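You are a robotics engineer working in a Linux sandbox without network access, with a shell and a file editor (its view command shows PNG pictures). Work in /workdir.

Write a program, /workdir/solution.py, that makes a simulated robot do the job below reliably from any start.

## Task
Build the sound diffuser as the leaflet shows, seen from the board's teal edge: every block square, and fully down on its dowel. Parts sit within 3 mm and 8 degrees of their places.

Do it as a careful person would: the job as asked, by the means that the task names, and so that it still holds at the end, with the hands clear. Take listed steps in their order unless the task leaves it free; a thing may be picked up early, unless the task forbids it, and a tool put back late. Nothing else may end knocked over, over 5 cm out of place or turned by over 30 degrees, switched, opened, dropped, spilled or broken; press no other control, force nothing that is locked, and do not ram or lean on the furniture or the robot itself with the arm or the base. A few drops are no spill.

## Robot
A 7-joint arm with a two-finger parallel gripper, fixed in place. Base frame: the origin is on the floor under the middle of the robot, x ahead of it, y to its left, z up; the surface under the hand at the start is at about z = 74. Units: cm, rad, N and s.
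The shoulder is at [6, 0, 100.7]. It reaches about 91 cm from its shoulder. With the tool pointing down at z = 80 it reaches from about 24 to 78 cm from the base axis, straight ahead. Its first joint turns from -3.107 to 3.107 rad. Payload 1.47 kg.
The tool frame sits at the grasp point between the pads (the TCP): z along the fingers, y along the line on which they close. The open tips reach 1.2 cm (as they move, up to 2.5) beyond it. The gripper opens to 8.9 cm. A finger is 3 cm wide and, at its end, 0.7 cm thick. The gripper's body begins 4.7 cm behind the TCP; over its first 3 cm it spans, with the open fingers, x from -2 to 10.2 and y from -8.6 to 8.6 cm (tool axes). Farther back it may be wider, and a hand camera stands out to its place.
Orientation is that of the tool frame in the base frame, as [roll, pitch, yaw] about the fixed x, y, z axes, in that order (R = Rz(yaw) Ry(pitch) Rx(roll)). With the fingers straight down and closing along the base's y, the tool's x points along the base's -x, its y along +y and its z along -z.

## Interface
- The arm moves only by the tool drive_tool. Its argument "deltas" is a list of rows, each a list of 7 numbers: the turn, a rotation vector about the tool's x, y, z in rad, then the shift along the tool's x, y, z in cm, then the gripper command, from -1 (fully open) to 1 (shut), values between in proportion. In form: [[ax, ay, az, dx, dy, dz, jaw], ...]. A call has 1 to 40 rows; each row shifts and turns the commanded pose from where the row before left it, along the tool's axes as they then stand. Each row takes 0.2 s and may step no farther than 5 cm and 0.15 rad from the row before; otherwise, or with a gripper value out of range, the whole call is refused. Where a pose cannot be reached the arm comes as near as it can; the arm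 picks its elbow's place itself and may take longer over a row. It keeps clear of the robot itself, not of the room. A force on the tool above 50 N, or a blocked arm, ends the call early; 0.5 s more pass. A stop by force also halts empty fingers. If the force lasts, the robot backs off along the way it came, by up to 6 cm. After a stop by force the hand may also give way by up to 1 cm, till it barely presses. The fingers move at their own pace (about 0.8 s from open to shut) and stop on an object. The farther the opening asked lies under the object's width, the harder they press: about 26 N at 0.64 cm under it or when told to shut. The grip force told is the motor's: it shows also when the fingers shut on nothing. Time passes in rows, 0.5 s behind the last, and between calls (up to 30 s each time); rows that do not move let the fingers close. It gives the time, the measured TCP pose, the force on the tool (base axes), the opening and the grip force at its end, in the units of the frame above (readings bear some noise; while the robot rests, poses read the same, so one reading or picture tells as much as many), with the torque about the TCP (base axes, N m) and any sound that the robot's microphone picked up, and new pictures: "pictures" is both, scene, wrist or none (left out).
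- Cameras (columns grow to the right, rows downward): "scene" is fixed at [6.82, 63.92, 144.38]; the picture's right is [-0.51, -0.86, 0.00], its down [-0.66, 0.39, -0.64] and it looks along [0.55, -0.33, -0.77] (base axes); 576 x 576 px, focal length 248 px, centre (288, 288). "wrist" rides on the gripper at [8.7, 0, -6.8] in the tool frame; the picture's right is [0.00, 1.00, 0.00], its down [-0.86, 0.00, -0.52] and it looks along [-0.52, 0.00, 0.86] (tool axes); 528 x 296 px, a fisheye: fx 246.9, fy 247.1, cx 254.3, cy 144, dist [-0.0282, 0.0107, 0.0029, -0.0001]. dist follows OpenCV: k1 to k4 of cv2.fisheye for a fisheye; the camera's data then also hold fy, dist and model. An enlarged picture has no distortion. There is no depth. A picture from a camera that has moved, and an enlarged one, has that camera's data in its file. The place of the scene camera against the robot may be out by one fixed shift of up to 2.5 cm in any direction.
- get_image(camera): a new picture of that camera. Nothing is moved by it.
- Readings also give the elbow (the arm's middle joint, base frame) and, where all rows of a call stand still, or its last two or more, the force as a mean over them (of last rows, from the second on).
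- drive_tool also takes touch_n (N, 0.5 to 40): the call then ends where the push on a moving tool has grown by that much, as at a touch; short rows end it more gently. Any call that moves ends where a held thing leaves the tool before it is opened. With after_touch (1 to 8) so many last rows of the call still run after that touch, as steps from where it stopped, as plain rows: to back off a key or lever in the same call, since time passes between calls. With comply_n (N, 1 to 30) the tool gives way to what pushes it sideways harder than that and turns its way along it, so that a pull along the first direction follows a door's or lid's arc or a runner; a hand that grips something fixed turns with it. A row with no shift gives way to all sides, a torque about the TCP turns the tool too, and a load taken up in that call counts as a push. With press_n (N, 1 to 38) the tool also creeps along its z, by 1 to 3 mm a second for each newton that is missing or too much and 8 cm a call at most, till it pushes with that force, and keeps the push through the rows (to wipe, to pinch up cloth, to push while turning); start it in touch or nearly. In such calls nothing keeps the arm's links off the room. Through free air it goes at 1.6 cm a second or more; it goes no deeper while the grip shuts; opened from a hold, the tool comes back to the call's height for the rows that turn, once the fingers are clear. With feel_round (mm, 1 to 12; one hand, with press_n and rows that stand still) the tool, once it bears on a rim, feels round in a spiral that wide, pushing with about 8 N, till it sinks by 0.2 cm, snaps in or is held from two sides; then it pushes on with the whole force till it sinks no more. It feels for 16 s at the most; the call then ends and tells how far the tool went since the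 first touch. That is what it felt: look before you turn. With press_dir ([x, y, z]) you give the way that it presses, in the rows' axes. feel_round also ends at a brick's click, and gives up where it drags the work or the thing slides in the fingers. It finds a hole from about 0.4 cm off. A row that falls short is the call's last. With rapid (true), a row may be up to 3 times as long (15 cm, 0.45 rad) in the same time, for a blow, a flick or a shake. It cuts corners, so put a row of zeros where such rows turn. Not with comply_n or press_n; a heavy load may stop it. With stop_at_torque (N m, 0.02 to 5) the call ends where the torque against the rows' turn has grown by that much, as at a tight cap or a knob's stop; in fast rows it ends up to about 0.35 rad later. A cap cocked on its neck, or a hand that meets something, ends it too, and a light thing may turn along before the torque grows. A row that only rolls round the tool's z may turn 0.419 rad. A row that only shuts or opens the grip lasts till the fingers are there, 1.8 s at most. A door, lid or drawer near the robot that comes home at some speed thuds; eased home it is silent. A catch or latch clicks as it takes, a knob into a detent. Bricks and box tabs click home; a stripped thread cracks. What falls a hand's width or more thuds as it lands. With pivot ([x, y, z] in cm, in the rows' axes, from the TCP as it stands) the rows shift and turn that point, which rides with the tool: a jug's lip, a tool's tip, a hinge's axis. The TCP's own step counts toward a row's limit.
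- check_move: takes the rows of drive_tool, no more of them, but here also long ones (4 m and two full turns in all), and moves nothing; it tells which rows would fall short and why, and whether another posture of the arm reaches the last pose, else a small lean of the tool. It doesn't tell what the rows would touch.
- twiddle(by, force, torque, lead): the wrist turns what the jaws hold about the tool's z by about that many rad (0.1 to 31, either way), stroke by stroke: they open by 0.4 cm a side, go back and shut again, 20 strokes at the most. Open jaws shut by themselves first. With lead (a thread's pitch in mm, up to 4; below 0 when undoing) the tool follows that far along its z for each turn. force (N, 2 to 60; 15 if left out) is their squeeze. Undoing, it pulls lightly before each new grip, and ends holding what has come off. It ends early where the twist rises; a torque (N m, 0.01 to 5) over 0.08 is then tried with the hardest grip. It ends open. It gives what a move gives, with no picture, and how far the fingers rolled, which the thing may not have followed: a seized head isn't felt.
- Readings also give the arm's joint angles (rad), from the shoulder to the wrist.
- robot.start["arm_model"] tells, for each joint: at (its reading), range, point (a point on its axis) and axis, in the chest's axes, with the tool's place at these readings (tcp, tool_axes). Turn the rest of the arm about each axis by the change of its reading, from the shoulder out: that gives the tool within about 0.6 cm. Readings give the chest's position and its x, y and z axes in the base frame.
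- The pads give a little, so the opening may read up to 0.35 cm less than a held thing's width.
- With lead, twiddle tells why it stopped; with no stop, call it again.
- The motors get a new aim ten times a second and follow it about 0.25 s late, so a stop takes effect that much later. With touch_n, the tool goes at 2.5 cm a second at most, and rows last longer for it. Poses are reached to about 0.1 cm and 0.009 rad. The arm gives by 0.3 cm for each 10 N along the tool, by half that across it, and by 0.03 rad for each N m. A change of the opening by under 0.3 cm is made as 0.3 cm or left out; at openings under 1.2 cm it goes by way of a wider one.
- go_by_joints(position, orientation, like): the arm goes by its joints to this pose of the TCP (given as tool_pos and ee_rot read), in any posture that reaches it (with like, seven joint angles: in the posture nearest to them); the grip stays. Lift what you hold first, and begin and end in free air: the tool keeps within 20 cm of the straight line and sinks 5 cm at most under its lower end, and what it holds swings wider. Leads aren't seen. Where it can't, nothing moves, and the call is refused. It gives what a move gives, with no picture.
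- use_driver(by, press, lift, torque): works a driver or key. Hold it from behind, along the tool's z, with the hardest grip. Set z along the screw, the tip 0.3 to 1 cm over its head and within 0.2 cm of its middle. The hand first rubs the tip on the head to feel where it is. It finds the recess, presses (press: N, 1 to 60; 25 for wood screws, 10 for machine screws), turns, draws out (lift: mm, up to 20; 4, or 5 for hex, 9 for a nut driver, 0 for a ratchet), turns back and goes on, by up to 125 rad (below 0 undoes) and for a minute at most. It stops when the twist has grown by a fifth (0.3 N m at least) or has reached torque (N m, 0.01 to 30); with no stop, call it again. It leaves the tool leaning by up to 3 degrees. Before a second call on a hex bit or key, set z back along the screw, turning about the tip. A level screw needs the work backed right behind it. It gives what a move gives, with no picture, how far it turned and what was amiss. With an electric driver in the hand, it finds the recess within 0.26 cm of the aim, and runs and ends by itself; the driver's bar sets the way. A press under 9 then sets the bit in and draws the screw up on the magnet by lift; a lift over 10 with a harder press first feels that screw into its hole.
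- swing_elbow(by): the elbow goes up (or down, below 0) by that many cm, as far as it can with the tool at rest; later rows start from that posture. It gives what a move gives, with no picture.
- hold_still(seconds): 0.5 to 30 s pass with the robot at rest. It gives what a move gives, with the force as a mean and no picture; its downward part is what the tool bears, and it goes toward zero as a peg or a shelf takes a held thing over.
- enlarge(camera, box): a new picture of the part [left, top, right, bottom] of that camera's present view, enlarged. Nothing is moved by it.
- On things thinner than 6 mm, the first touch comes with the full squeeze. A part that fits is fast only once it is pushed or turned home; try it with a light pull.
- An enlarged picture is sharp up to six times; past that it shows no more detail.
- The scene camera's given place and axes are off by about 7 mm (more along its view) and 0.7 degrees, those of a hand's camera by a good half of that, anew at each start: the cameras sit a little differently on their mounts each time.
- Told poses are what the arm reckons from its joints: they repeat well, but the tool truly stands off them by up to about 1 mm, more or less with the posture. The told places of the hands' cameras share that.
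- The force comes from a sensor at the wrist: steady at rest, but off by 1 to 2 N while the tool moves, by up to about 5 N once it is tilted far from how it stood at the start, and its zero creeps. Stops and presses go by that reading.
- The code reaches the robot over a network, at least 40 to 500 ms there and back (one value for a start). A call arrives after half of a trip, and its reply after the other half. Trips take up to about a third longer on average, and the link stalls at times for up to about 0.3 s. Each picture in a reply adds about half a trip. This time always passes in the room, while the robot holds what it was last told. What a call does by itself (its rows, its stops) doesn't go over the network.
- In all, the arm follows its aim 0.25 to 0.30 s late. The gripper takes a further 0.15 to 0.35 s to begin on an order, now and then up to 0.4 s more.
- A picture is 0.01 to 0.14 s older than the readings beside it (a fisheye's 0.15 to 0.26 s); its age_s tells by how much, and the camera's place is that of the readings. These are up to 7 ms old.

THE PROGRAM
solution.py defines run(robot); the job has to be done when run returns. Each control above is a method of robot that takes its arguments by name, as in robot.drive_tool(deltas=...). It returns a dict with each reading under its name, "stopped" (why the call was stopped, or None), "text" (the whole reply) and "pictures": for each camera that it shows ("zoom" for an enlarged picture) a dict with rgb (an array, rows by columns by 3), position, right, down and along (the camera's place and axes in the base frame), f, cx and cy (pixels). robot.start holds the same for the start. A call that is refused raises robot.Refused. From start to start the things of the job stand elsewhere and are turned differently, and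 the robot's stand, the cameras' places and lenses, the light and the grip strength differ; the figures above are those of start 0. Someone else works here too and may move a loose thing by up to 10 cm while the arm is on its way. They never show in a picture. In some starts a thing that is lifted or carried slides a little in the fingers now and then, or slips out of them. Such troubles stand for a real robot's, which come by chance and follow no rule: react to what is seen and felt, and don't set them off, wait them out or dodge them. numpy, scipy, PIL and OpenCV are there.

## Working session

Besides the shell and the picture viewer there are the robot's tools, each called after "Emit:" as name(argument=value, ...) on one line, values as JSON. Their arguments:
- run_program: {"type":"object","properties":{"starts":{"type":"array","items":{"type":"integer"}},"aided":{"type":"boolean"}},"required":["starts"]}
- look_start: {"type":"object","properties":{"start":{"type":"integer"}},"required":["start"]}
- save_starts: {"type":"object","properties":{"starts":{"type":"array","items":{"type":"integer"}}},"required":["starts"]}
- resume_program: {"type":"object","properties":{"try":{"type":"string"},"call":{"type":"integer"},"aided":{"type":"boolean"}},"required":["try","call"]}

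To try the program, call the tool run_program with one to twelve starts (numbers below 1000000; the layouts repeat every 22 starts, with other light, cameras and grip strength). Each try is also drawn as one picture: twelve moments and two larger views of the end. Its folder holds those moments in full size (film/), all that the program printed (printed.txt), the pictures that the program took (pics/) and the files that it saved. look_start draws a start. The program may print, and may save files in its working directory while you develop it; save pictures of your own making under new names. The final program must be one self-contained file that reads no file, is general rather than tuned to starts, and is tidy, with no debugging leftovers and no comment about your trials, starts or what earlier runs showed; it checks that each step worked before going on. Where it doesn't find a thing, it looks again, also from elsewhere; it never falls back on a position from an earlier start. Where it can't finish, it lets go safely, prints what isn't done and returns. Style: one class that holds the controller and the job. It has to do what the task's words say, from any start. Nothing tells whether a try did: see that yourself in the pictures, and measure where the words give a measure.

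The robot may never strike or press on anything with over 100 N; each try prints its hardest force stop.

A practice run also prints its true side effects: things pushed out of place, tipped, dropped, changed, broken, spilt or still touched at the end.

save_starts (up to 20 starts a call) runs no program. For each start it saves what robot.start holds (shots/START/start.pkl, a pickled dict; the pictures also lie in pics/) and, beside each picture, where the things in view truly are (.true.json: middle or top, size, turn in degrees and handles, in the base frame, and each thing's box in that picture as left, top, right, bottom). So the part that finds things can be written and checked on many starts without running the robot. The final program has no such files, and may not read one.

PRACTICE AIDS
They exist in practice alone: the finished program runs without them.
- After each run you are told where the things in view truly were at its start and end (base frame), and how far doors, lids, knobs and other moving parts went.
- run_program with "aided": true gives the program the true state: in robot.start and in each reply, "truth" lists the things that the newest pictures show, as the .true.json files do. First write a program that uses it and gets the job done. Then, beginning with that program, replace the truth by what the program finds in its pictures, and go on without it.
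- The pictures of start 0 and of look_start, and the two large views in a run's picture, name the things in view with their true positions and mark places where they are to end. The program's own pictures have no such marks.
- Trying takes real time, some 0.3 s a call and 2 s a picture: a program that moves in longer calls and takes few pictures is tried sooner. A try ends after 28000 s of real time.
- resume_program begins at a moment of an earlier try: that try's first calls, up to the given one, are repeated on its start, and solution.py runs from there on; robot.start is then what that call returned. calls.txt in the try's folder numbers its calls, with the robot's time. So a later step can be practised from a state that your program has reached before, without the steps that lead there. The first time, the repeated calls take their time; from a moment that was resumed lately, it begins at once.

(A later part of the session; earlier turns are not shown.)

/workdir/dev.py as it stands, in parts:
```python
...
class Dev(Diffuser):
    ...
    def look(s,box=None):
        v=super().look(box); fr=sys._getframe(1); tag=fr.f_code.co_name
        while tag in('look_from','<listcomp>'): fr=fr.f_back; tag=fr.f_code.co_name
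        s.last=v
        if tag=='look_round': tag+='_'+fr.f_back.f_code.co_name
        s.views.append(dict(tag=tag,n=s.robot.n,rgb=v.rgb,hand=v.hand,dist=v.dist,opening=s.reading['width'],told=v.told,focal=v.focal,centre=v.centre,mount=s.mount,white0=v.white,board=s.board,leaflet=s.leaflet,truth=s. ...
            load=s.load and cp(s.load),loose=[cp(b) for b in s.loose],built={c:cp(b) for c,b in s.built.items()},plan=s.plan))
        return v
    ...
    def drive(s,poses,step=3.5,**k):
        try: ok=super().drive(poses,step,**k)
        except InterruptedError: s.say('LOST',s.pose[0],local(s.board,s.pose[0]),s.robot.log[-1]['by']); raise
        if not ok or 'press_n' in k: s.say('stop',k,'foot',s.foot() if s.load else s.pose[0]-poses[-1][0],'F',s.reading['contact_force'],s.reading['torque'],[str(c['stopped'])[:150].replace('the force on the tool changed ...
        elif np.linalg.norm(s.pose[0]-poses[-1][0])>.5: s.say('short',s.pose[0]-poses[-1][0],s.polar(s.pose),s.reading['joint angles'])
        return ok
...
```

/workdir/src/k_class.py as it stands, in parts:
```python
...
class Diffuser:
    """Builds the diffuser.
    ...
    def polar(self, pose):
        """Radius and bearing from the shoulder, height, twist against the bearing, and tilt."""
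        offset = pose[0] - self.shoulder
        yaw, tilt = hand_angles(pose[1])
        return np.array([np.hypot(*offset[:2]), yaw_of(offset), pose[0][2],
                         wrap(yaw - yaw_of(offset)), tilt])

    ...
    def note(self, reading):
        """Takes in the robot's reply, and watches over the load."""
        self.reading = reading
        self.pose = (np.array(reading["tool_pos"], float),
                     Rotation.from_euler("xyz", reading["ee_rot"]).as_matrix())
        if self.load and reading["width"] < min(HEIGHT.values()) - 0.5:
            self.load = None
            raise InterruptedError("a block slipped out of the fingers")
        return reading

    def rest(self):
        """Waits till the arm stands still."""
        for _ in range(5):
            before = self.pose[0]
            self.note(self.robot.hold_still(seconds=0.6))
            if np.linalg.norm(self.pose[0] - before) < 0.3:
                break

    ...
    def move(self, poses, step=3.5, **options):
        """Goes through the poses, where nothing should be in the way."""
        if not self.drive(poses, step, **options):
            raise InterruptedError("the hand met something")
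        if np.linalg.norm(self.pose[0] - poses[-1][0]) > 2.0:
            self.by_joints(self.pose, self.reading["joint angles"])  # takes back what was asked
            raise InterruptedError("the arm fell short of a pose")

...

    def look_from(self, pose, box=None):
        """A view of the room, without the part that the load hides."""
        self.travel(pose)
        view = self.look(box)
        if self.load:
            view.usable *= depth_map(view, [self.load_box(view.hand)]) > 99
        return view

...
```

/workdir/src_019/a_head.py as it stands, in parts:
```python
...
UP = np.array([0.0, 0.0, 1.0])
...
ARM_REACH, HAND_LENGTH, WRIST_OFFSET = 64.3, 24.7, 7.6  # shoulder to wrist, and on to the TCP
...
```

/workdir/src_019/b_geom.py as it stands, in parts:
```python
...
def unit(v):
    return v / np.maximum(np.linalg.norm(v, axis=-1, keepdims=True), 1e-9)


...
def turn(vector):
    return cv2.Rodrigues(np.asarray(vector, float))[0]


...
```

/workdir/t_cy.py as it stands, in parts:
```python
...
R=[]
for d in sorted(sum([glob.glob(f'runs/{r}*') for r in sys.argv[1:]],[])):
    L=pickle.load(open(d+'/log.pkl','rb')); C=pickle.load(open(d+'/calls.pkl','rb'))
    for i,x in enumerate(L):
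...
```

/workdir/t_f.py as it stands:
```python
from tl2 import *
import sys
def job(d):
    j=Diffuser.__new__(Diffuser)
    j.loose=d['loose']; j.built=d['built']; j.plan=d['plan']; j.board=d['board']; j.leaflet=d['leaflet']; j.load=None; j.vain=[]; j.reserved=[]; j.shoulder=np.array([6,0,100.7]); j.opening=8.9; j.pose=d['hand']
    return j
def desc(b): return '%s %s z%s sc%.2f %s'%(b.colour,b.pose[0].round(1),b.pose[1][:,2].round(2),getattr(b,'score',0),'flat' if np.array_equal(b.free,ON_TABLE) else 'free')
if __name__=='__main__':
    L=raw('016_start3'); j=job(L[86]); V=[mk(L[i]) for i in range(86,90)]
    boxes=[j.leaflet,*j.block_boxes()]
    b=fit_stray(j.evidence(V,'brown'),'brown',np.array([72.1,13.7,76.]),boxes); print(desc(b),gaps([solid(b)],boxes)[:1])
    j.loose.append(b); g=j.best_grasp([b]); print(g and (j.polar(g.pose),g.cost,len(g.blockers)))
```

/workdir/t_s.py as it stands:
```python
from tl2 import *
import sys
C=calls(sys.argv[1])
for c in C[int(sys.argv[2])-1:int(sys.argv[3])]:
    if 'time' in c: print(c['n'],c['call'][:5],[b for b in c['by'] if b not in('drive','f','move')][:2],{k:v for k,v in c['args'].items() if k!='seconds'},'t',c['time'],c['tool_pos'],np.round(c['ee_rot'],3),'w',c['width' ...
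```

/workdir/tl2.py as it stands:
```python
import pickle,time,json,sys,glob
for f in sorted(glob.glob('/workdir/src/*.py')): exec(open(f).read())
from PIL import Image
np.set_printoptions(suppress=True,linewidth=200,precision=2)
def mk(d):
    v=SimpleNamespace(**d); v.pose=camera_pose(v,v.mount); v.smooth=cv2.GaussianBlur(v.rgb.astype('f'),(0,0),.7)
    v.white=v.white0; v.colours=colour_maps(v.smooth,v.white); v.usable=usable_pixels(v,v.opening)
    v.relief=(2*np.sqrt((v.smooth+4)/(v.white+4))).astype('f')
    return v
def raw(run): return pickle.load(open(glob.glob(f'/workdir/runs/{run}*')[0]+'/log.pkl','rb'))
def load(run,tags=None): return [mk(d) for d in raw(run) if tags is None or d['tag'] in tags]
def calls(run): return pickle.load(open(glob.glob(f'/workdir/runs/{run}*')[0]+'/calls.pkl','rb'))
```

```bash
cd /workdir && export OMP_NUM_THREADS=1 && python3 t_s.py 020_start115 295 309 q | cut -c1-200 | sed 's/{.position.*} t/ t/'; python3 - <<'E'
from t_f import *
for c in calls('020_start115'):
    if 296<=c['n']<=360 and c.get('stopped'): print(c['n'],c['stopped'][:260])
E
sed -n '/^288 /,/^360 /p' runs/020_start115/trace.txt | grep "free_spot\|carry " | cut -c1-120;  python3 t_s.py 020_start115 350 357 q | cut -c1-200; python3 t_s.py 020_start115 224 233 | cut -c1-170
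```

```text
295 drive ['approach', 'pick'] {'deltas': (6, -0.3932584269662922), 'touch_n': 5} t 544.5 [49.6, 26.02, 78.89] [-3.02 -0.55  0.84] w 6.2 F [0.7, -0.7, -0.5] [ 1.2  0.4 -0.7  2.3  1.6  0.5 -1.7]
296 drive ['set_fingers', 'pick'] {'deltas': (3, 1.0)} t 546.3 [49.67, 25.97, 79.02] [-3.02 -0.55  0.84] w 4.11 F [2.6, -0.9, 1.7] [ 1.2  0.4 -0.7  2.3  1.6  0.5 -1.7]
297 drive ['carry', 'carry'] {'deltas': (39, 1.0)} t 555.3 [13.29, 47.51, 90.74] [-3.12 -0.76  1.41] w 4.11 F [25.0, 0.5, 6.4] [ 1.6 -0.  -0.1  2.3  2.8 -0.1 -2.8]
298 hold_ ['rest', 'look'] {} t 556.6 [12.5, 45.8, 88.74] [-3.13 -0.74  1.46] w 3.96 F [19.3, -2.1, -9.8] [ 1.6 -0.  -0.1  2.4  2.8 -0.1 -2.7]
299 hold_ ['rest', 'look'] {} t 557.9 [19.32, 46.77, 90.99] [-3.13 -0.76  1.29] w 4.11 F [40.0, 2.3, 5.4] [ 1.6  0.  -0.2  2.3  2.9 -0.1 -2.8]
300 hold_ ['rest', 'look'] {} t 559.2 [4.23, 48.74, 91.12] [-3.12 -0.78  1.57] w 4.0 F [-28.9, 3.5, 2.0] [ 1.6  0.   0.   2.3  3.1 -0.1 -3. ]
301 hold_ ['rest', 'look'] {} t 560.5 [2.91, 48.19, 90.48] [-3.13 -0.77  1.62] w 4.0 F [-32.8, -2.2, -1.5] [ 1.6  0.   0.   2.3  3.  -0.1 -3. ]
302 hold_ ['rest', 'look'] {} t 562.3 [12.62, 47.77, 90.85] [-3.12 -0.78  1.42] w 4.0 F [-21.8, 11.4, 7.1] [ 1.5 -0.  -0.1  2.3  3.  -0.1 -2.9]
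304 drive ['park', 'work_toward'] {'deltas': (10, 1.0), 'touch_n': 5} t 565.0 [16.9, 45.29, 90.34] [ 3.13 -0.75  1.36] w 4.0 F [-32.4, -12.6, -16.4] [ 1.3 -0.   0.1  2.3  2.7 -0.1 -2.7]
305 hold_ ['rest', 'park'] {} t 566.8 [35.6, 46.51, 105.95] [-3.04 -1.04  0.93] w 4.0 F [3.4, -2.4, 1.6] [ 1.4 -0.1 -0.3  2.1  2.4 -0.1 -2.4]
306 hold_ ['rest', 'park'] {} t 568.1 [35.49, 46.5, 105.6] [-3.05 -1.04  0.94] w 4.0 F [1.5, -0.7, -0.9] [ 1.4 -0.1 -0.2  2.1  2.5 -0.1 -2.4]
307 hold_ ['rest', 'park'] {} t 569.3 [35.44, 46.52, 105.58] [-3.05 -1.04  0.94] w 4.0 F [0.9, -0.4, -0.7] [ 1.4 -0.1 -0.2  2.1  2.5 -0.1 -2.4]
308 drive ['rise', 'review'] {'deltas': (3, 1.0)} t 570.6 [35.44, 46.52, 105.58] [-3.05 -1.04  0.94] w 4.0 F [0.9, -0.4, -0.7] [ 1.4 -0.1 -0.2  2.1  2.5 -0.1 -2.4]
309 drive ['go_home', 'review'] {'deltas': (9, 1.0)} t 574.5 [31.72, 40.54, 106.0] [ 3.14 -0.2   1.  ] w 4.0 F [1.0, -0.6, -1.0] [-0.3 -0.4  1.1  2.   0.5  1.2 -0.4]
302 the arm was blocked; the commanded pose is now the measured one
304 stopped in row 1: the force on the tool passed its limit at 58 N (the readings are from after the stop); the commanded pose is now the measured one
355 stopped in row 4: the force on the tool changed by as much as was asked; the commanded pose now lies on the row's line, as far along as the tool got
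296 t546 free_spot blue [11.7 48.6 75.3] z[-0. -0.  1.] sc0.00 flat 0s
297 t555 carry 13.2
350 t639 free_spot blue [12.  51.7 75.3] z[ 0. -0.  1.] sc0.00 flat 0s
351 t648 carry 21.5
367 t690 carry 12.4
394 t745 carry 12.5
416 t789 carry 6.2
441 t832 carry 6.3
469 t881 carry 9.2
494 t923 free_spot red [11.8 51.7 76.5] z[-0. -0.  1.] sc0.00 flat 0s
495 t931 carry 2.8
512 t968 carry 12.7
537 t1016 carry 9.1
560 t1057 carry 9.0
582 t1101 carry 11.0
603 t1138 free_spot brown [73.9  6.6 77.8] z[-0.  0.  1.] sc0.00 flat 1s
604 t1141 carry 2.0
620 t1172 carry 12.5
649 t1225 carry 11.3
675 t1272 carry 14.0
699 t1319 carry 11.2
720 t1356 free_spot tan [24.4 65.7 79.1] z[0. 0. 1.] sc0.00 flat 1s
721 t1359 carry 2.1
807 t1514 carry 11.1
351 drive ['carry', 'carry'] {'deltas': (38, 1.0)} t 647.9 [12.12, 51.83, 98.88] [ 3.14 -0.66  1.45] w 4.0 F [0.7, -0.3, -0.6] [ 2.  -0.2 -0.6  2.4 -0.4  0.2  0.3]
352 hold_ ['rest', 'look'] {} t 649.2 [12.13, 51.83, 98.87] [ 3.14 -0.66  1.45] w 4.0 F [0.7, -0.4, -0.6] [ 2.  -0.2 -0.6  2.4 -0.4  0.2  0.3]
354 drive ['park', 'work_toward'] {'deltas': (14, 1.0), 'touch_n': 5} t 659.0 [12.01, 51.8, 78.37] [ 3.14 -0.67  1.45] w 4.0 F [0.6, -0.7, -0.7] [ 0.9  0.5  0.7  2.5  0.6 -0.5 -0.7]
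355 drive ['lower', 'park'] {'deltas': (11, 1.0), 'touch_n': 5} t 660.6 [12.01, 51.82, 78.02] [ 3.14 -0.67  1.45] w 4.0 F [0.7, -0.3, 0.1] [ 0.9  0.5  0.7  2.5  0.6 -0.6 -0.7]
356 hold_ ['rest', 'lower'] {} t 661.8 [12.01, 51.83, 78.02] [ 3.14 -0.67  1.45] w 4.0 F [0.7, -0.3, -0.7] [ 0.9  0.5  0.7  2.5  0.6 -0.6 -0.7]
357 drive ['set_fingers', 'let_go'] {'deltas': (3, -0.1685393258426966)} t 663.8 [12.01, 51.83, 78.02] [ 3.14 -0.67  1.45] w 5.24 F [0.6, -0.3, -0.7] [ 0.9  0.5  0.7  2.5  0.6 -0.6 -0.7]
224 drive ['set_on', 'work_toward'] {'deltas': (4, 1.0)} t 417.5 [48.85, 29.01, 88.87] [3.14 0.15 0.78] w 4.0 F [1.1, -0.4, -0.9] 
225 hold_ ['rest', 'line_up'] {} t 418.8 [48.84, 29.01, 88.87] [3.14 0.15 0.78] w 4.0 F [1.1, -0.5, -0.9] 
226 drive ['lower', 'insert'] {'deltas': (21, 1.0), 'touch_n': 5} t 423.7 [48.93, 29.04, 81.59] [3.14 0.15 0.78] w 4.0 F [1.0, -0.6, -0.9] 
227 hold_ ['rest', 'line_up'] {} t 425.0 [48.94, 29.05, 81.6] [3.14 0.15 0.78] w 4.0 F [1.0, -0.6, -0.8] 
228 drive ['line_up', 'insert'] {'deltas': (3, 1.0)} t 426.2 [48.82, 29.11, 81.6] [3.14 0.15 0.78] w 4.0 F [1.1, -0.3, -0.7] 
229 hold_ ['rest', 'line_up'] {} t 427.5 [48.83, 29.11, 81.6] [3.14 0.15 0.78] w 4.0 F [1.0, -0.2, -0.4] 
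230 drive ['line_up', 'insert'] {'deltas': (3, 1.0)} t 428.8 [48.91, 28.96, 81.6] [3.14 0.15 0.78] w 4.0 F [1.5, -0.5, -0.2] 
231 hold_ ['rest', 'line_up'] {} t 430.1 [48.89, 28.93, 81.59] [3.14 0.15 0.78] w 0.0 F [0.7, -0.4, -0.8] 
232 drive ['rise', 'review'] {'deltas': (7, 1.0)} t 430.8 [48.91, 28.94, 82.05] [3.14 0.15 0.78] w 0.0 F [1.2, -0.4, -0.1] 
233 hold_ ['rest', 'rise'] {} t 432.1 [48.9, 28.92, 82.0] [3.14 0.15 0.78] w 0.0 F [1.1, -0.3, -0.6] 
```

```bash
cd /workdir && export OMP_NUM_THREADS=1 && cat > t_w.py <<'E'
from t_f import *
j=Diffuser.__new__(Diffuser); j.shoulder=np.array([6,0,100.7])
tot=0
for d in sorted(sum([glob.glob(f'runs/{r}*') for r in sys.argv[1:]],[])):
    C=[c for c in pickle.load(open(d+'/calls.pkl','rb')) if 'joint angles' in c]; last=-9; tot+=1
    for a,c in zip(C,C[1:]):
        F=np.linalg.norm(c['contact_force']); mv=np.linalg.norm(np.subtract(c['tool_pos'],a['tool_pos'])) if c['call']=='hold_still' and not a['stopped'] else 0
        if (F>7 and 'insert' not in c['by'] and 'set_fingers' not in c['by']) or mv>.8:
            if c['n']-last>8:
                P=np.array(c['tool_pos']),Rotation.from_euler('xyz',c['ee_rot']).as_matrix()
                print(d[5:],c['n'],[b for b in c['by'] if b not in('drive','f','move','rest','look')][:2],'F%.0f mv%.1f'%(F,mv),j.polar(P)[[0,2,3,4]],np.round(c['joint angles'],1))
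            last=c['n']
print(tot,'runs')
E
python3 t_w.py 014 015 016 017 018 019 020 | cut -c1-170; python3 - <<'E'
import pickle,glob,numpy as np
np.set_printoptions(suppress=True,precision=2,linewidth=200)
s=pickle.load(open(glob.glob('/workdir/shots/*/start.pkl')[0],'rb')); m=s['arm_model']
for k,v in m.items(): print(k,np.array(v).round(2).tolist())
E
```

```text
017_start14 565 ['park', 'work_toward'] F16 mv2.3 [55.98 94.54 -0.01  0.74] [ 1.2  0.   0.1  2.4 -0.  -0.1  0. ]
020_start115 297 ['carry', 'carry'] F26 mv0.0 [48.07 90.74  0.01  0.76] [ 1.6 -0.  -0.1  2.3  2.8 -0.1 -2.8]
52 runs
at [0.76, 0.04, 0.03, 1.79, -0.0, 1.32, -2.35]
range [[-3.05, 3.05], [-2.02, 2.06], [-3.05, 3.05], [-0.05, 3.16], [-3.05, 3.05], [-1.66, 3.11], [-3.05, 3.05]]
point [[6.0, 0.0, 0.0], [6.0, 0.0, 0.0], [6.75, 0.72, 29.28], [10.44, 4.46, 29.09], [35.09, 29.44, 28.14], [35.09, 29.44, 28.14], [40.44, 34.85, 18.44]]
axis [[0.0, 0.0, 1.0], [-0.69, 0.72, 0.0], [0.03, 0.02, 1.0], [-0.71, 0.7, 0.0], [0.68, 0.69, -0.25], [-0.71, 0.7, -0.0], [0.0, -0.0, -1.0]]Traceback (most recent call last):
  File "<stdin>", line 4, in <module>
numpy._core._exceptions._UFuncOutputCastingError: Cannot cast ufunc 'multiply' output from dtype('float64') to dtype('bool') with casting rule 'same_kind'
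```

```bash
cd /workdir && export OMP_NUM_THREADS=1 && cat > t_w2.py <<'E'
from t_f import *
j=Diffuser.__new__(Diffuser); j.shoulder=np.array([6,0,100.7]); R=[]
for d in sorted(sum([glob.glob(f'runs/{r}*') for r in sys.argv[1:]],[])):
    C=[c for c in pickle.load(open(d+'/calls.pkl','rb')) if 'joint angles' in c]; last=-9
    for a,c in zip(C,C[1:]):
        q=c['joint angles']
        if abs(q[5])<.25 and c['call']=='hold_still' and c['n']-last>5:
            last=c['n']; P=np.array(c['tool_pos']),Rotation.from_euler('xyz',c['ee_rot']).as_matrix()
            R.append(([b for b in c['by'] if b not in('drive','f','move','rest','look','look_from','<listcomp>')][0],round(q[5],2),round(q[4],1),round(float(np.linalg.norm(np.subtract(c['tool_pos'],a['tool_pos']))),2),round(float(np.abs(np.subtract(q,a['joint angles'])).max()),2),j.polar(P)[[0,2,3,4]].round(1)))
print(len(R),Counter(r[0] for r in R))
for lo,hi in((0,.05),(.05,.1),(.1,.15),(.15,.2),(.2,.25)):
    S=[r for r in R if lo<=abs(r[1])<hi]; print(lo,len(S),Counter(r[0] for r in S),np.percentile([r[3] for r in S] or [0],[50,90,100]))
for r in sorted(R,key=lambda r:-r[3])[:8]: print(r)
for r in [r for r in R if abs(r[1])<.15][:14]: print(r)
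E
python3 t_w2.py 014 015 016 017 018 019 020 | cut -c1-190
```

```text
176 Counter({'read_leaflet': 48, 'measure_board': 46, 'look_round': 39, 'park': 31, 'lower': 6, 'approach': 6})
0 12 Counter({'look_round': 11, 'park': 1}) [0.01 0.02 0.03]
0.05 24 Counter({'look_round': 16, 'park': 6, 'lower': 1, 'approach': 1}) [0.02 0.08 2.75]
0.1 33 Counter({'read_leaflet': 14, 'park': 10, 'look_round': 6, 'approach': 2, 'lower': 1}) [ 0.02  0.05 24.39]
0.15 59 Counter({'measure_board': 25, 'read_leaflet': 21, 'park': 7, 'look_round': 3, 'lower': 2, 'approach': 1}) [0.02 0.03 0.11]
0.2 44 Counter({'measure_board': 19, 'read_leaflet': 13, 'park': 5, 'look_round': 3, 'lower': 2, 'approach': 2}) [0.02 0.03 0.11]
('park', -0.13, 2.4, 24.39, 0.34, array([ 55.1, 106. ,   0. ,   1. ]))
('park', -0.07, 2.8, 2.75, 0.07, array([46.3, 88.7,  0. ,  0.7]))
('park', -0.08, -0.0, 2.3, 0.1, array([56. , 94.5, -0. ,  0.7]))
('lower', 0.12, 0.3, 0.13, 0.0, array([63.9, 77.3, -0. ,  0.5]))
('lower', -0.24, 0.1, 0.11, 0.0, array([55.5, 77.5, -0. ,  0.6]))
('lower', -0.19, 0.2, 0.11, 0.0, array([63.6, 77.5, -0. ,  0.6]))
('park', 0.13, 0.0, 0.11, 0.0, array([64. , 89.8,  0. ,  0.6]))
('lower', 0.09, 0.1, 0.1, 0.0, array([47.8, 77.7, -0. ,  0.3]))
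('look_round', 0.02, -2.8, 0.01, 0.0, array([45.6, 96. , -0. ,  1. ]))
('look_round', 0.02, -2.7, 0.01, 0.0, array([45.4, 96.1, -0. ,  0.9]))
('read_leaflet', 0.13, -0.1, 0.02, 0.0, array([ 50.8, 107.9,   0.2,   0.9]))
('look_round', 0.04, -2.6, 0.02, 0.0, array([45.3, 96.1, -0. ,  0.9]))
('look_round', 0.07, -2.5, 0.02, 0.0, array([45.4, 96. , -0. ,  0.9]))
('park', 0.13, -0.2, 0.02, 0.0, array([64. , 89.6,  0. ,  0.6]))
('read_leaflet', 0.13, -0.1, 0.01, 0.0, array([ 50.8, 108. ,   0.2,   0.9]))
('look_round', 0.09, -2.4, 0.02, 0.0, array([45.5, 96. ,  0. ,  0.9]))
('look_round', 0.05, -2.6, 0.01, 0.0, array([45.4, 96. , -0. ,  0.9]))
('look_round', 0.02, -2.8, 0.02, 0.0, array([45.6, 95.9, -0. ,  0.9]))
('park', 0.13, -0.3, 0.02, 0.0, array([64. , 89.6,  0. ,  0.6]))
('lower', 0.09, 0.1, 0.1, 0.0, array([47.8, 77.7, -0. ,  0.3]))
('look_round', 0.06, -2.5, 0.02, 0.0, array([45.5, 96. ,  0. ,  0.9]))
('look_round', 0.01, -2.3, 0.02, 0.0, array([62.5, 95.6, -0. ,  0.9]))
```

```bash
cd /workdir && export OMP_NUM_THREADS=1 && cat > t_j.py <<'E'
from t_f import *
s=pickle.load(open(glob.glob('/workdir/shots/*/start.pkl')[0],'rb')); m=s['arm_model']
AT,PT,AX,TCP=map(np.array,(m['at'],m['point'],m['axis'],m['tcp']))
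def jac(q):
    R,t=np.eye(3),np.zeros(3); P=[];A=[]
    for k in range(7):
        p,a=R@PT[k]+t,R@AX[k]; P.append(p);A.append(a); D=turn(a/np.linalg.norm(a)*(q[k]-AT[k])); R=D@R; t=D@(t-p)+p
    tcp=R@TCP+t
    return np.array([np.r_[np.cross(a,tcp-p)/30,a] for p,a in zip(P,A)]).T
def sv(q): return np.linalg.svd(jac(q),compute_uv=False)[-1]
if __name__=='__main__':
  j=Diffuser.__new__(Diffuser); j.shoulder=np.array([6,0,100.7]); R=[]
  for d in sorted(sum([glob.glob(f'runs/{r}*') for r in sys.argv[1:]],[])):
    C=[c for c in pickle.load(open(d+'/calls.pkl','rb')) if 'joint angles' in c]; last=-9
    for a,c in zip(C,C[1:]):
        q=c['joint angles']
        if c['call']=='hold_still' and c['n']-last>2 and abs(q[5])<.6:
            last=c['n']; P=np.array(c['tool_pos']),Rotation.from_euler('xyz',c['ee_rot']).as_matrix()
            R.append((round(sv(q),3),d[5:].replace('start',''),c['n'],[b for b in c['by'] if b not in('drive','f','move','rest','look','look_from','<listcomp>')][0],round(float(np.linalg.norm(np.subtract(c['tool_pos'],a['tool_pos']))),2),j.polar(P)[[0,2,3,4]].round(1).tolist(),np.round(q[1:6],2).tolist()))
  R.sort()
  for r in R[:16]: print(*r)
  for t in sorted({r[3] for r in R}): print(t,len([r for r in R if r[3]==t]),np.percentile([r[0] for r in R if r[3]==t],[0,10,50]))
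E
python3 t_j.py 014 015 016 017 018 019 020 | cut -c1-150
```

```text
0.014 016_7 156 approach 0.01 [51.8, 90.0, -0.0, 0.7] [0.04, 0.03, 2.53, 0.62, -0.14]
0.03 018_11 129 park 0.01 [40.1, 79.4, 0.0, 0.4] [0.12, 0.03, 2.54, -1.93, -0.11]
0.03 019_102 425 park 0.05 [56.0, 95.0, -0.0, 0.8] [0.03, -0.34, 2.44, 0.06, -0.08]
0.032 017_14 565 park 2.3 [56.0, 94.5, -0.0, 0.7] [0.04, 0.11, 2.44, -0.01, -0.08]
0.033 020_115 301 park 1.57 [48.3, 90.5, -0.0, 0.8] [0.01, 0.03, 2.28, 3.02, -0.09]
0.039 020_115 305 park 24.39 [55.1, 106.0, 0.0, 1.0] [-0.1, -0.27, 2.09, 2.44, -0.13]
0.044 020_115 298 park 2.75 [46.3, 88.7, 0.0, 0.7] [-0.01, -0.13, 2.35, 2.75, -0.07]
0.052 019_103 372 look_round 0.02 [55.6, 103.5, 0.0, 1.0] [-0.13, -0.04, 2.48, -0.2, -0.17]
0.056 016_6 559 look_round 0.0 [52.3, 94.4, -0.0, 1.0] [0.07, 1.32, 2.67, 0.17, -0.51]
0.057 020_107 419 look_round 0.02 [64.3, 103.6, 0.0, 1.0] [0.14, -0.02, 2.17, 0.14, -0.12]
0.06 018_42 426 look_round 0.02 [54.1, 101.7, 0.0, 1.0] [-0.14, 0.08, 2.55, -0.21, -0.23]
0.061 018_18 847 park 0.05 [48.0, 106.0, -0.0, 1.0] [0.38, -2.83, 2.46, -1.66, -0.35]
0.071 017_14 143 park 0.04 [55.8, 90.0, 0.0, 0.8] [0.17, 0.4, 2.44, 0.49, -0.24]
0.071 017_14 778 park 0.01 [51.9, 91.0, 0.0, 0.7] [0.19, 1.33, 2.45, 1.2, -0.3]
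0.075 016_3 446 look_round 0.01 [65.0, 98.4, 0.0, 1.0] [0.33, 0.46, 1.9, -1.84, -0.02]
0.075 018_11 133 lower 0.01 [40.0, 77.4, 0.0, 0.4] [0.21, 0.33, 2.48, -2.27, -0.04]
approach 87 [0.01 0.16 0.3 ]
find_board 2 [0.33 0.33 0.33]
insert 32 [0.31 0.33 0.35]
line_up 5 [0.14 0.14 0.3 ]
look_round 384 [0.05 0.12 0.16]
lower 92 [0.07 0.19 0.33]
measure_board 104 [0.16 0.21 0.29]
park 81 [0.03 0.07 0.25]
read_leaflet 104 [0.15 0.2  0.27]
survey 751 [0.3  0.3  0.31]
```

```bash
cd /workdir && export OMP_NUM_THREADS=1
cat > t_j2.py <<'E'
from t_j import *
print(np.linalg.norm(PT[4]-PT[3]),np.linalg.norm(PT[3]-PT[1]),np.cross(PT[3]-PT[4],AX[4]))
j=Diffuser.__new__(Diffuser); j.shoulder=np.array([6,0,100.7]); R=[]
def strain(P):
    behind=P[0]-(HAND_LENGTH+35.9)*P[1][:,2]-j.shoulder
    # upright upper arm: the elbow is 29.3 above the shoulder and 5.2 out along the fingers' heading
    off=(behind-29.3*UP-5.2*unit(P[1][:,2]*[1,1,0]))@P[1]
    return np.hypot(np.hypot(off[0],off[1])-WRIST_OFFSET,off[2]),off
for d in sorted(sum([glob.glob(f'runs/{r}*') for r in sys.argv[1:]],[])):
    C=[c for c in pickle.load(open(d+'/calls.pkl','rb')) if 'joint angles' in c]
    for c in C:
        q=c['joint angles']
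        if c['call']=='hold_still' and abs(q[5])<.8:
            P=np.array(c['tool_pos']),Rotation.from_euler('xyz',c['ee_rot']).as_matrix(); s,off=strain(P)
            R.append((sv(q),s,[b for b in c['by'] if b not in('drive','f','move','rest','look','look_from','<listcomp>')][0],off))
R.sort(key=lambda r:r[0])
for r in R[:14]: print('%.3f %.1f'%r[:2],r[2],r[3].round(1))
for lo,hi in((0,3),(3,5),(5,7),(7,9),(9,12),(12,16)):
    S=[r for r in R if lo<=r[1]<hi]; print(lo,hi,len(S),np.percentile([r[0] for r in S],[0,10,50]),dict(Counter(r[2] for r in S)))
E
python3 t_j2.py 014 015 016 017 018 019 020 | cut -c1-170
```

```text
35.1073411126505 29.76295180253464 [ 5.52 -5.45 -0.01]
0.014 3.4 approach [11.  -0.1 -0.2]
0.021 3.7 park [ 4.7  0.9 -2.4]
0.028 4.5 park [ 3.7 -0.3 -2.3]
0.030 5.6 park [13.2 -0.4 -0.4]
0.030 2.0 park [9.6 0.1 0.1]
0.032 5.7 park [13.3 -0.1 -0.1]
0.033 4.8 park [ 3.4 -0.2 -2.2]
0.034 5.1 park [ 3.1  0.5 -2.5]
0.039 6.0 park [ 4.4  2.3 -5.4]
0.039 6.0 park [ 4.3  2.1 -5.3]
0.039 6.0 park [ 4.3  2.2 -5.3]
0.044 4.9 park [ 2.7  1.9 -2.5]
0.052 4.2 look_round [ 7.6  0.1 -4.2]
0.056 5.9 look_round [-1.9 -0.2 -1.6]
0 3 4 [0.03 0.04 0.07] {'park': 2, 'lower': 1, 'look_round': 1}
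3 5 18 [0.01 0.03 0.09] {'approach': 1, 'park': 6, 'look_round': 11}
5 7 48 [0.03 0.04 0.13] {'park': 8, 'look_round': 32, 'lower': 6, 'approach': 2}
7 9 121 [0.08 0.12 0.13] {'park': 2, 'look_round': 116, 'lower': 3}
9 12 59 [0.08 0.12 0.14] {'lower': 6, 'look_round': 48, 'park': 4, 'approach': 1}
12 16 117 [0.06 0.14 0.21] {'park': 8, 'look_round': 30, 'approach': 2, 'read_leaflet': 29, 'measure_board': 45, 'lower': 3}
```

```bash
cd /workdir && wc -l src/*.py && cat src/a_head.py src/b_geom.py
```

```text
   49 src/a_head.py
  137 src/b_geom.py
  151 src/c_pics.py
   74 src/d_board.py
  216 src/e_blocks.py
   75 src/f_leaf.py
  781 src/k_class.py
 1483 total
"""Builds the sound diffuser: reads the leaflet, then sets each block on its dowel, lowest first.

Lengths are in cm and angles in rad, in the robot's base frame unless said otherwise.
A pose is a pair (position, rotation matrix).
"""
import itertools
from collections import Counter
from contextlib import suppress
from types import SimpleNamespace

import cv2
import numpy as np
from scipy.optimize import least_squares
from scipy.spatial.transform import Rotation

# The kit. The board's frame lies on its top, amid the dowels; y points away from the teal edge.
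HEIGHT = {"blue": 2.54, "red": 5.08, "brown": 7.62, "tan": 10.16}  # in the order of the steps
SIDE, BEVEL = 4.0, 0.1
COLUMNS, ROWS, PITCH = 5, 4, 4.15
BOARD_HALF, BOARD_FAR, BOARD_NEAR, TEAL_INNER = 11.6, 9.58, -9.67, -8.73
BOARD_THICK, DOWEL_HEIGHT, DOWEL_RADIUS = 1.5, 1.2, 0.4
LEAFLET_EXTENT = np.array([[-2.82, -0.55, -1.5], [0.7, 2.0, 0.03]])  # in widths of its plan

# The robot and its table.
TABLE_Z = 74.0
TABLE = (np.array([0.0, 0.0, TABLE_Z - 5]), np.eye(3)), np.array([200.0, 200.0, 5.0])
UP = np.array([0.0, 0.0, 1.0])
FULL_OPENING = 8.9
ARM_REACH, HAND_LENGTH, WRIST_OFFSET = 64.3, 24.7, 7.6  # shoulder to wrist, and on to the TCP
LEAST_REACH = 20.0  # nearer to the shoulder's axis, the wrist would meet the stand
TWIST_LIMIT = 2.6  # of the hand, against the arm's bearing
HAND_BOXES = np.array([  # palm, body, plug box, camera and its stalk, in the tool's frame
    [[-2.2, -4.8, -8.0], [2.2, 4.8, -4.7]], [[-4.2, -5.2, -30.0], [4.2, 5.2, -7.7]],
    [[-6.3, -2.4, -15.0], [-3.0, 2.4, -9.2]], [[7.0, -1.6, -9.8], [11.0, 1.6, -5.2]],
    [[3.0, -1.0, -15.0], [10.0, 1.0, -8.0]]])

# How the blocks are handled.
CRUISE_Z = TABLE_Z + BOARD_THICK + max(HEIGHT.values()) + 1.6  # the empty hand travels above this
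CARRY_GAP = 2.0  # a load is carried this far above the things on its way
RELEASE_OPENING = 5.2
SEATED = 0.6  # a foot that bears higher than this above the board is caught on its dowel
LEAST_TILT, MOST_TILT = -0.52, 1.05  # of the hand near the table: a quarter turn apart

# How they are looked for.
ANYHOW = np.eye(6)  # the ways in which a thing can move: along x, y, z and round them
ON_TABLE, ON_DOWEL = ANYHOW[[0, 1, 5]], ANYHOW[[0, 1, 2, 5]]
SURE = 0.5  # the share of a block's edges and colour that the pictures have to show
SURE_BY_EDGES = 0.85  # with this share of its edges, a known block needn't show its colour
WIDE = (106, 0, 402, 296)  # the middle of the wrist camera's picture
# ---------------------------------------------------------------- geometry

def wrap(angle, period=2 * np.pi):
    return (angle + period / 2) % period - period / 2


def unit(v):
    return v / np.maximum(np.linalg.norm(v, axis=-1, keepdims=True), 1e-9)


def apart(point, other):
    """The distance between two points, seen from above."""
    return np.hypot(point[0] - other[0], point[1] - other[1])


def turn(vector):
    return cv2.Rodrigues(np.asarray(vector, float))[0]


def spin(yaw):
    return turn([0.0, 0.0, yaw])


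def heading(yaw):
    return np.array([np.cos(yaw), np.sin(yaw), 0.0])


def yaw_of(vector):
    return np.arctan2(vector[1], vector[0])


def hand_axes(yaw, tilt=0.0):
    """Fingers down with the camera toward yaw; tilt leans the fingers toward the camera's side."""
    return spin(yaw) @ np.diag([1.0, -1.0, -1.0]) @ turn([0.0, tilt, 0.0])


def hand_angles(axes):
    """The yaw and tilt that hand_axes takes."""
    yaw = yaw_of(axes[:, 1]) + np.pi / 2
    return yaw, np.arctan2(axes[:, 2] @ heading(yaw), -axes[2, 2])


def place(pose, points):
    return np.asarray(points) @ pose[1].T + pose[0]


def local(pose, points):
    return (np.asarray(points) - pose[0]) @ pose[1]


def compose(outer, inner):
    return place(outer, inner[0]), outer[1] @ inner[1]


def invert(pose):
    return -pose[0] @ pose[1], pose[1].T


def nudge(pose, change):
    """The pose shifted by change[:3] and turned by change[3:], in the axes it is given in."""
    return pose[0] + change[:3], turn(change[3:6]) @ pose[1]


def lattice(*axes):
    return np.stack(np.meshgrid(*axes, indexing="ij"), -1)


def box_corners(low, high):
    return np.array(list(itertools.product(*zip(low, high))), float)


def boxed(pose, low, high):
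    """A box, as its middle's pose and half its size, from its bounds in a frame."""
    return (place(pose, (low + high) / 2), pose[1]), (high - low) / 2


def heights(boxes):
    """The lowest and the highest point of the boxes."""
    ends = [pose[0][2] + sign * np.abs(pose[1][2]) @ half for pose, half in boxes for sign in (-1, 1)]
    return min(ends), max(ends)


def entry(eye, steps, boxes):
    """How many of each of these steps lead from the eye into the nearest box; 999 if none do."""
    nearest = np.full(steps.shape[:-1], 999.0)
    for pose, half in boxes:
        start, step = local(pose, eye), steps @ pose[1] + 1e-9
        first, second = (-half - start) / step, (half - start) / step
        enter, leave = np.minimum(first, second).max(-1), np.maximum(first, second).min(-1)
        nearest = np.where((enter < leave) & (leave > 0), np.minimum(enter, nearest), nearest)
    return nearest


def gaps(boxes, others):
    """For each of the others, at least how far it is from the nearest of the boxes."""
    (middle, axes, half), (middle2, axes2, half2) = (
        map(np.array, zip(*[(pose[0], pose[1].T, half) for pose, half in group]))
        for group in (boxes, others))
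    between = (middle[:, None] - middle2)[:, :, None]
    axes, axes2 = np.broadcast_arrays(axes[:, None], axes2)
    crossed = np.cross(axes[:, :, :, None], axes2[:, :, None]).reshape(*axes.shape[:2], 9, 3)
    lines = unit(np.concatenate([axes, axes2, crossed, between], 2) + 1e-6).swapaxes(2, 3)
    depth = half[:, None, None] @ np.abs(axes @ lines) + half2[:, None] @ np.abs(axes2 @ lines)
    return (np.abs(between @ lines) - depth).max((2, 3)).min(0)


def half_size(colour):
    return np.array([SIDE, SIDE, HEIGHT[colour]]) / 2


def solid(block):
    return block.pose, half_size(block.colour)


def cell_centre(cell):
    column, row = cell
    return np.array([(column - (COLUMNS - 1) / 2) * PITCH, (row - (ROWS - 1) / 2) * PITCH, 0.0])


def tip_reach(opening):
    """How far the fingertips stand beyond the TCP: the fingers swing on 5.5 cm links."""
    return np.sqrt(5.5 ** 2 - (opening / 2 - 0.9) ** 2) - 3.0


def finger_boxes(opening):
    """Boxes (low, high), in the tool's frame, round both fingers and their links."""
    y, z = opening / 2, tip_reach(opening)
    one = [([-1.5, y, z - 1.5], [1.5, y + 0.7, z]),
           ([-1.5, y, z - 4.2], [1.5, y + 1.3, z - 1.5]),
           ([-1.6, y + 0.4, z - 6.0], [1.6, y + 2.4, z - 3.6]),
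           ([-1.6, y + 0.4, z - 11.0], [1.6, y + 4.2, z - 5.4])]
    other = [([low[0], -high[1], low[2]], [high[0], -low[1], high[2]]) for low, high in one]
    return np.array(one + other)


def gripper_boxes(pose, opening):
    return [boxed(pose, low, high) for low, high in [*HAND_BOXES, *finger_boxes(opening)]]
```

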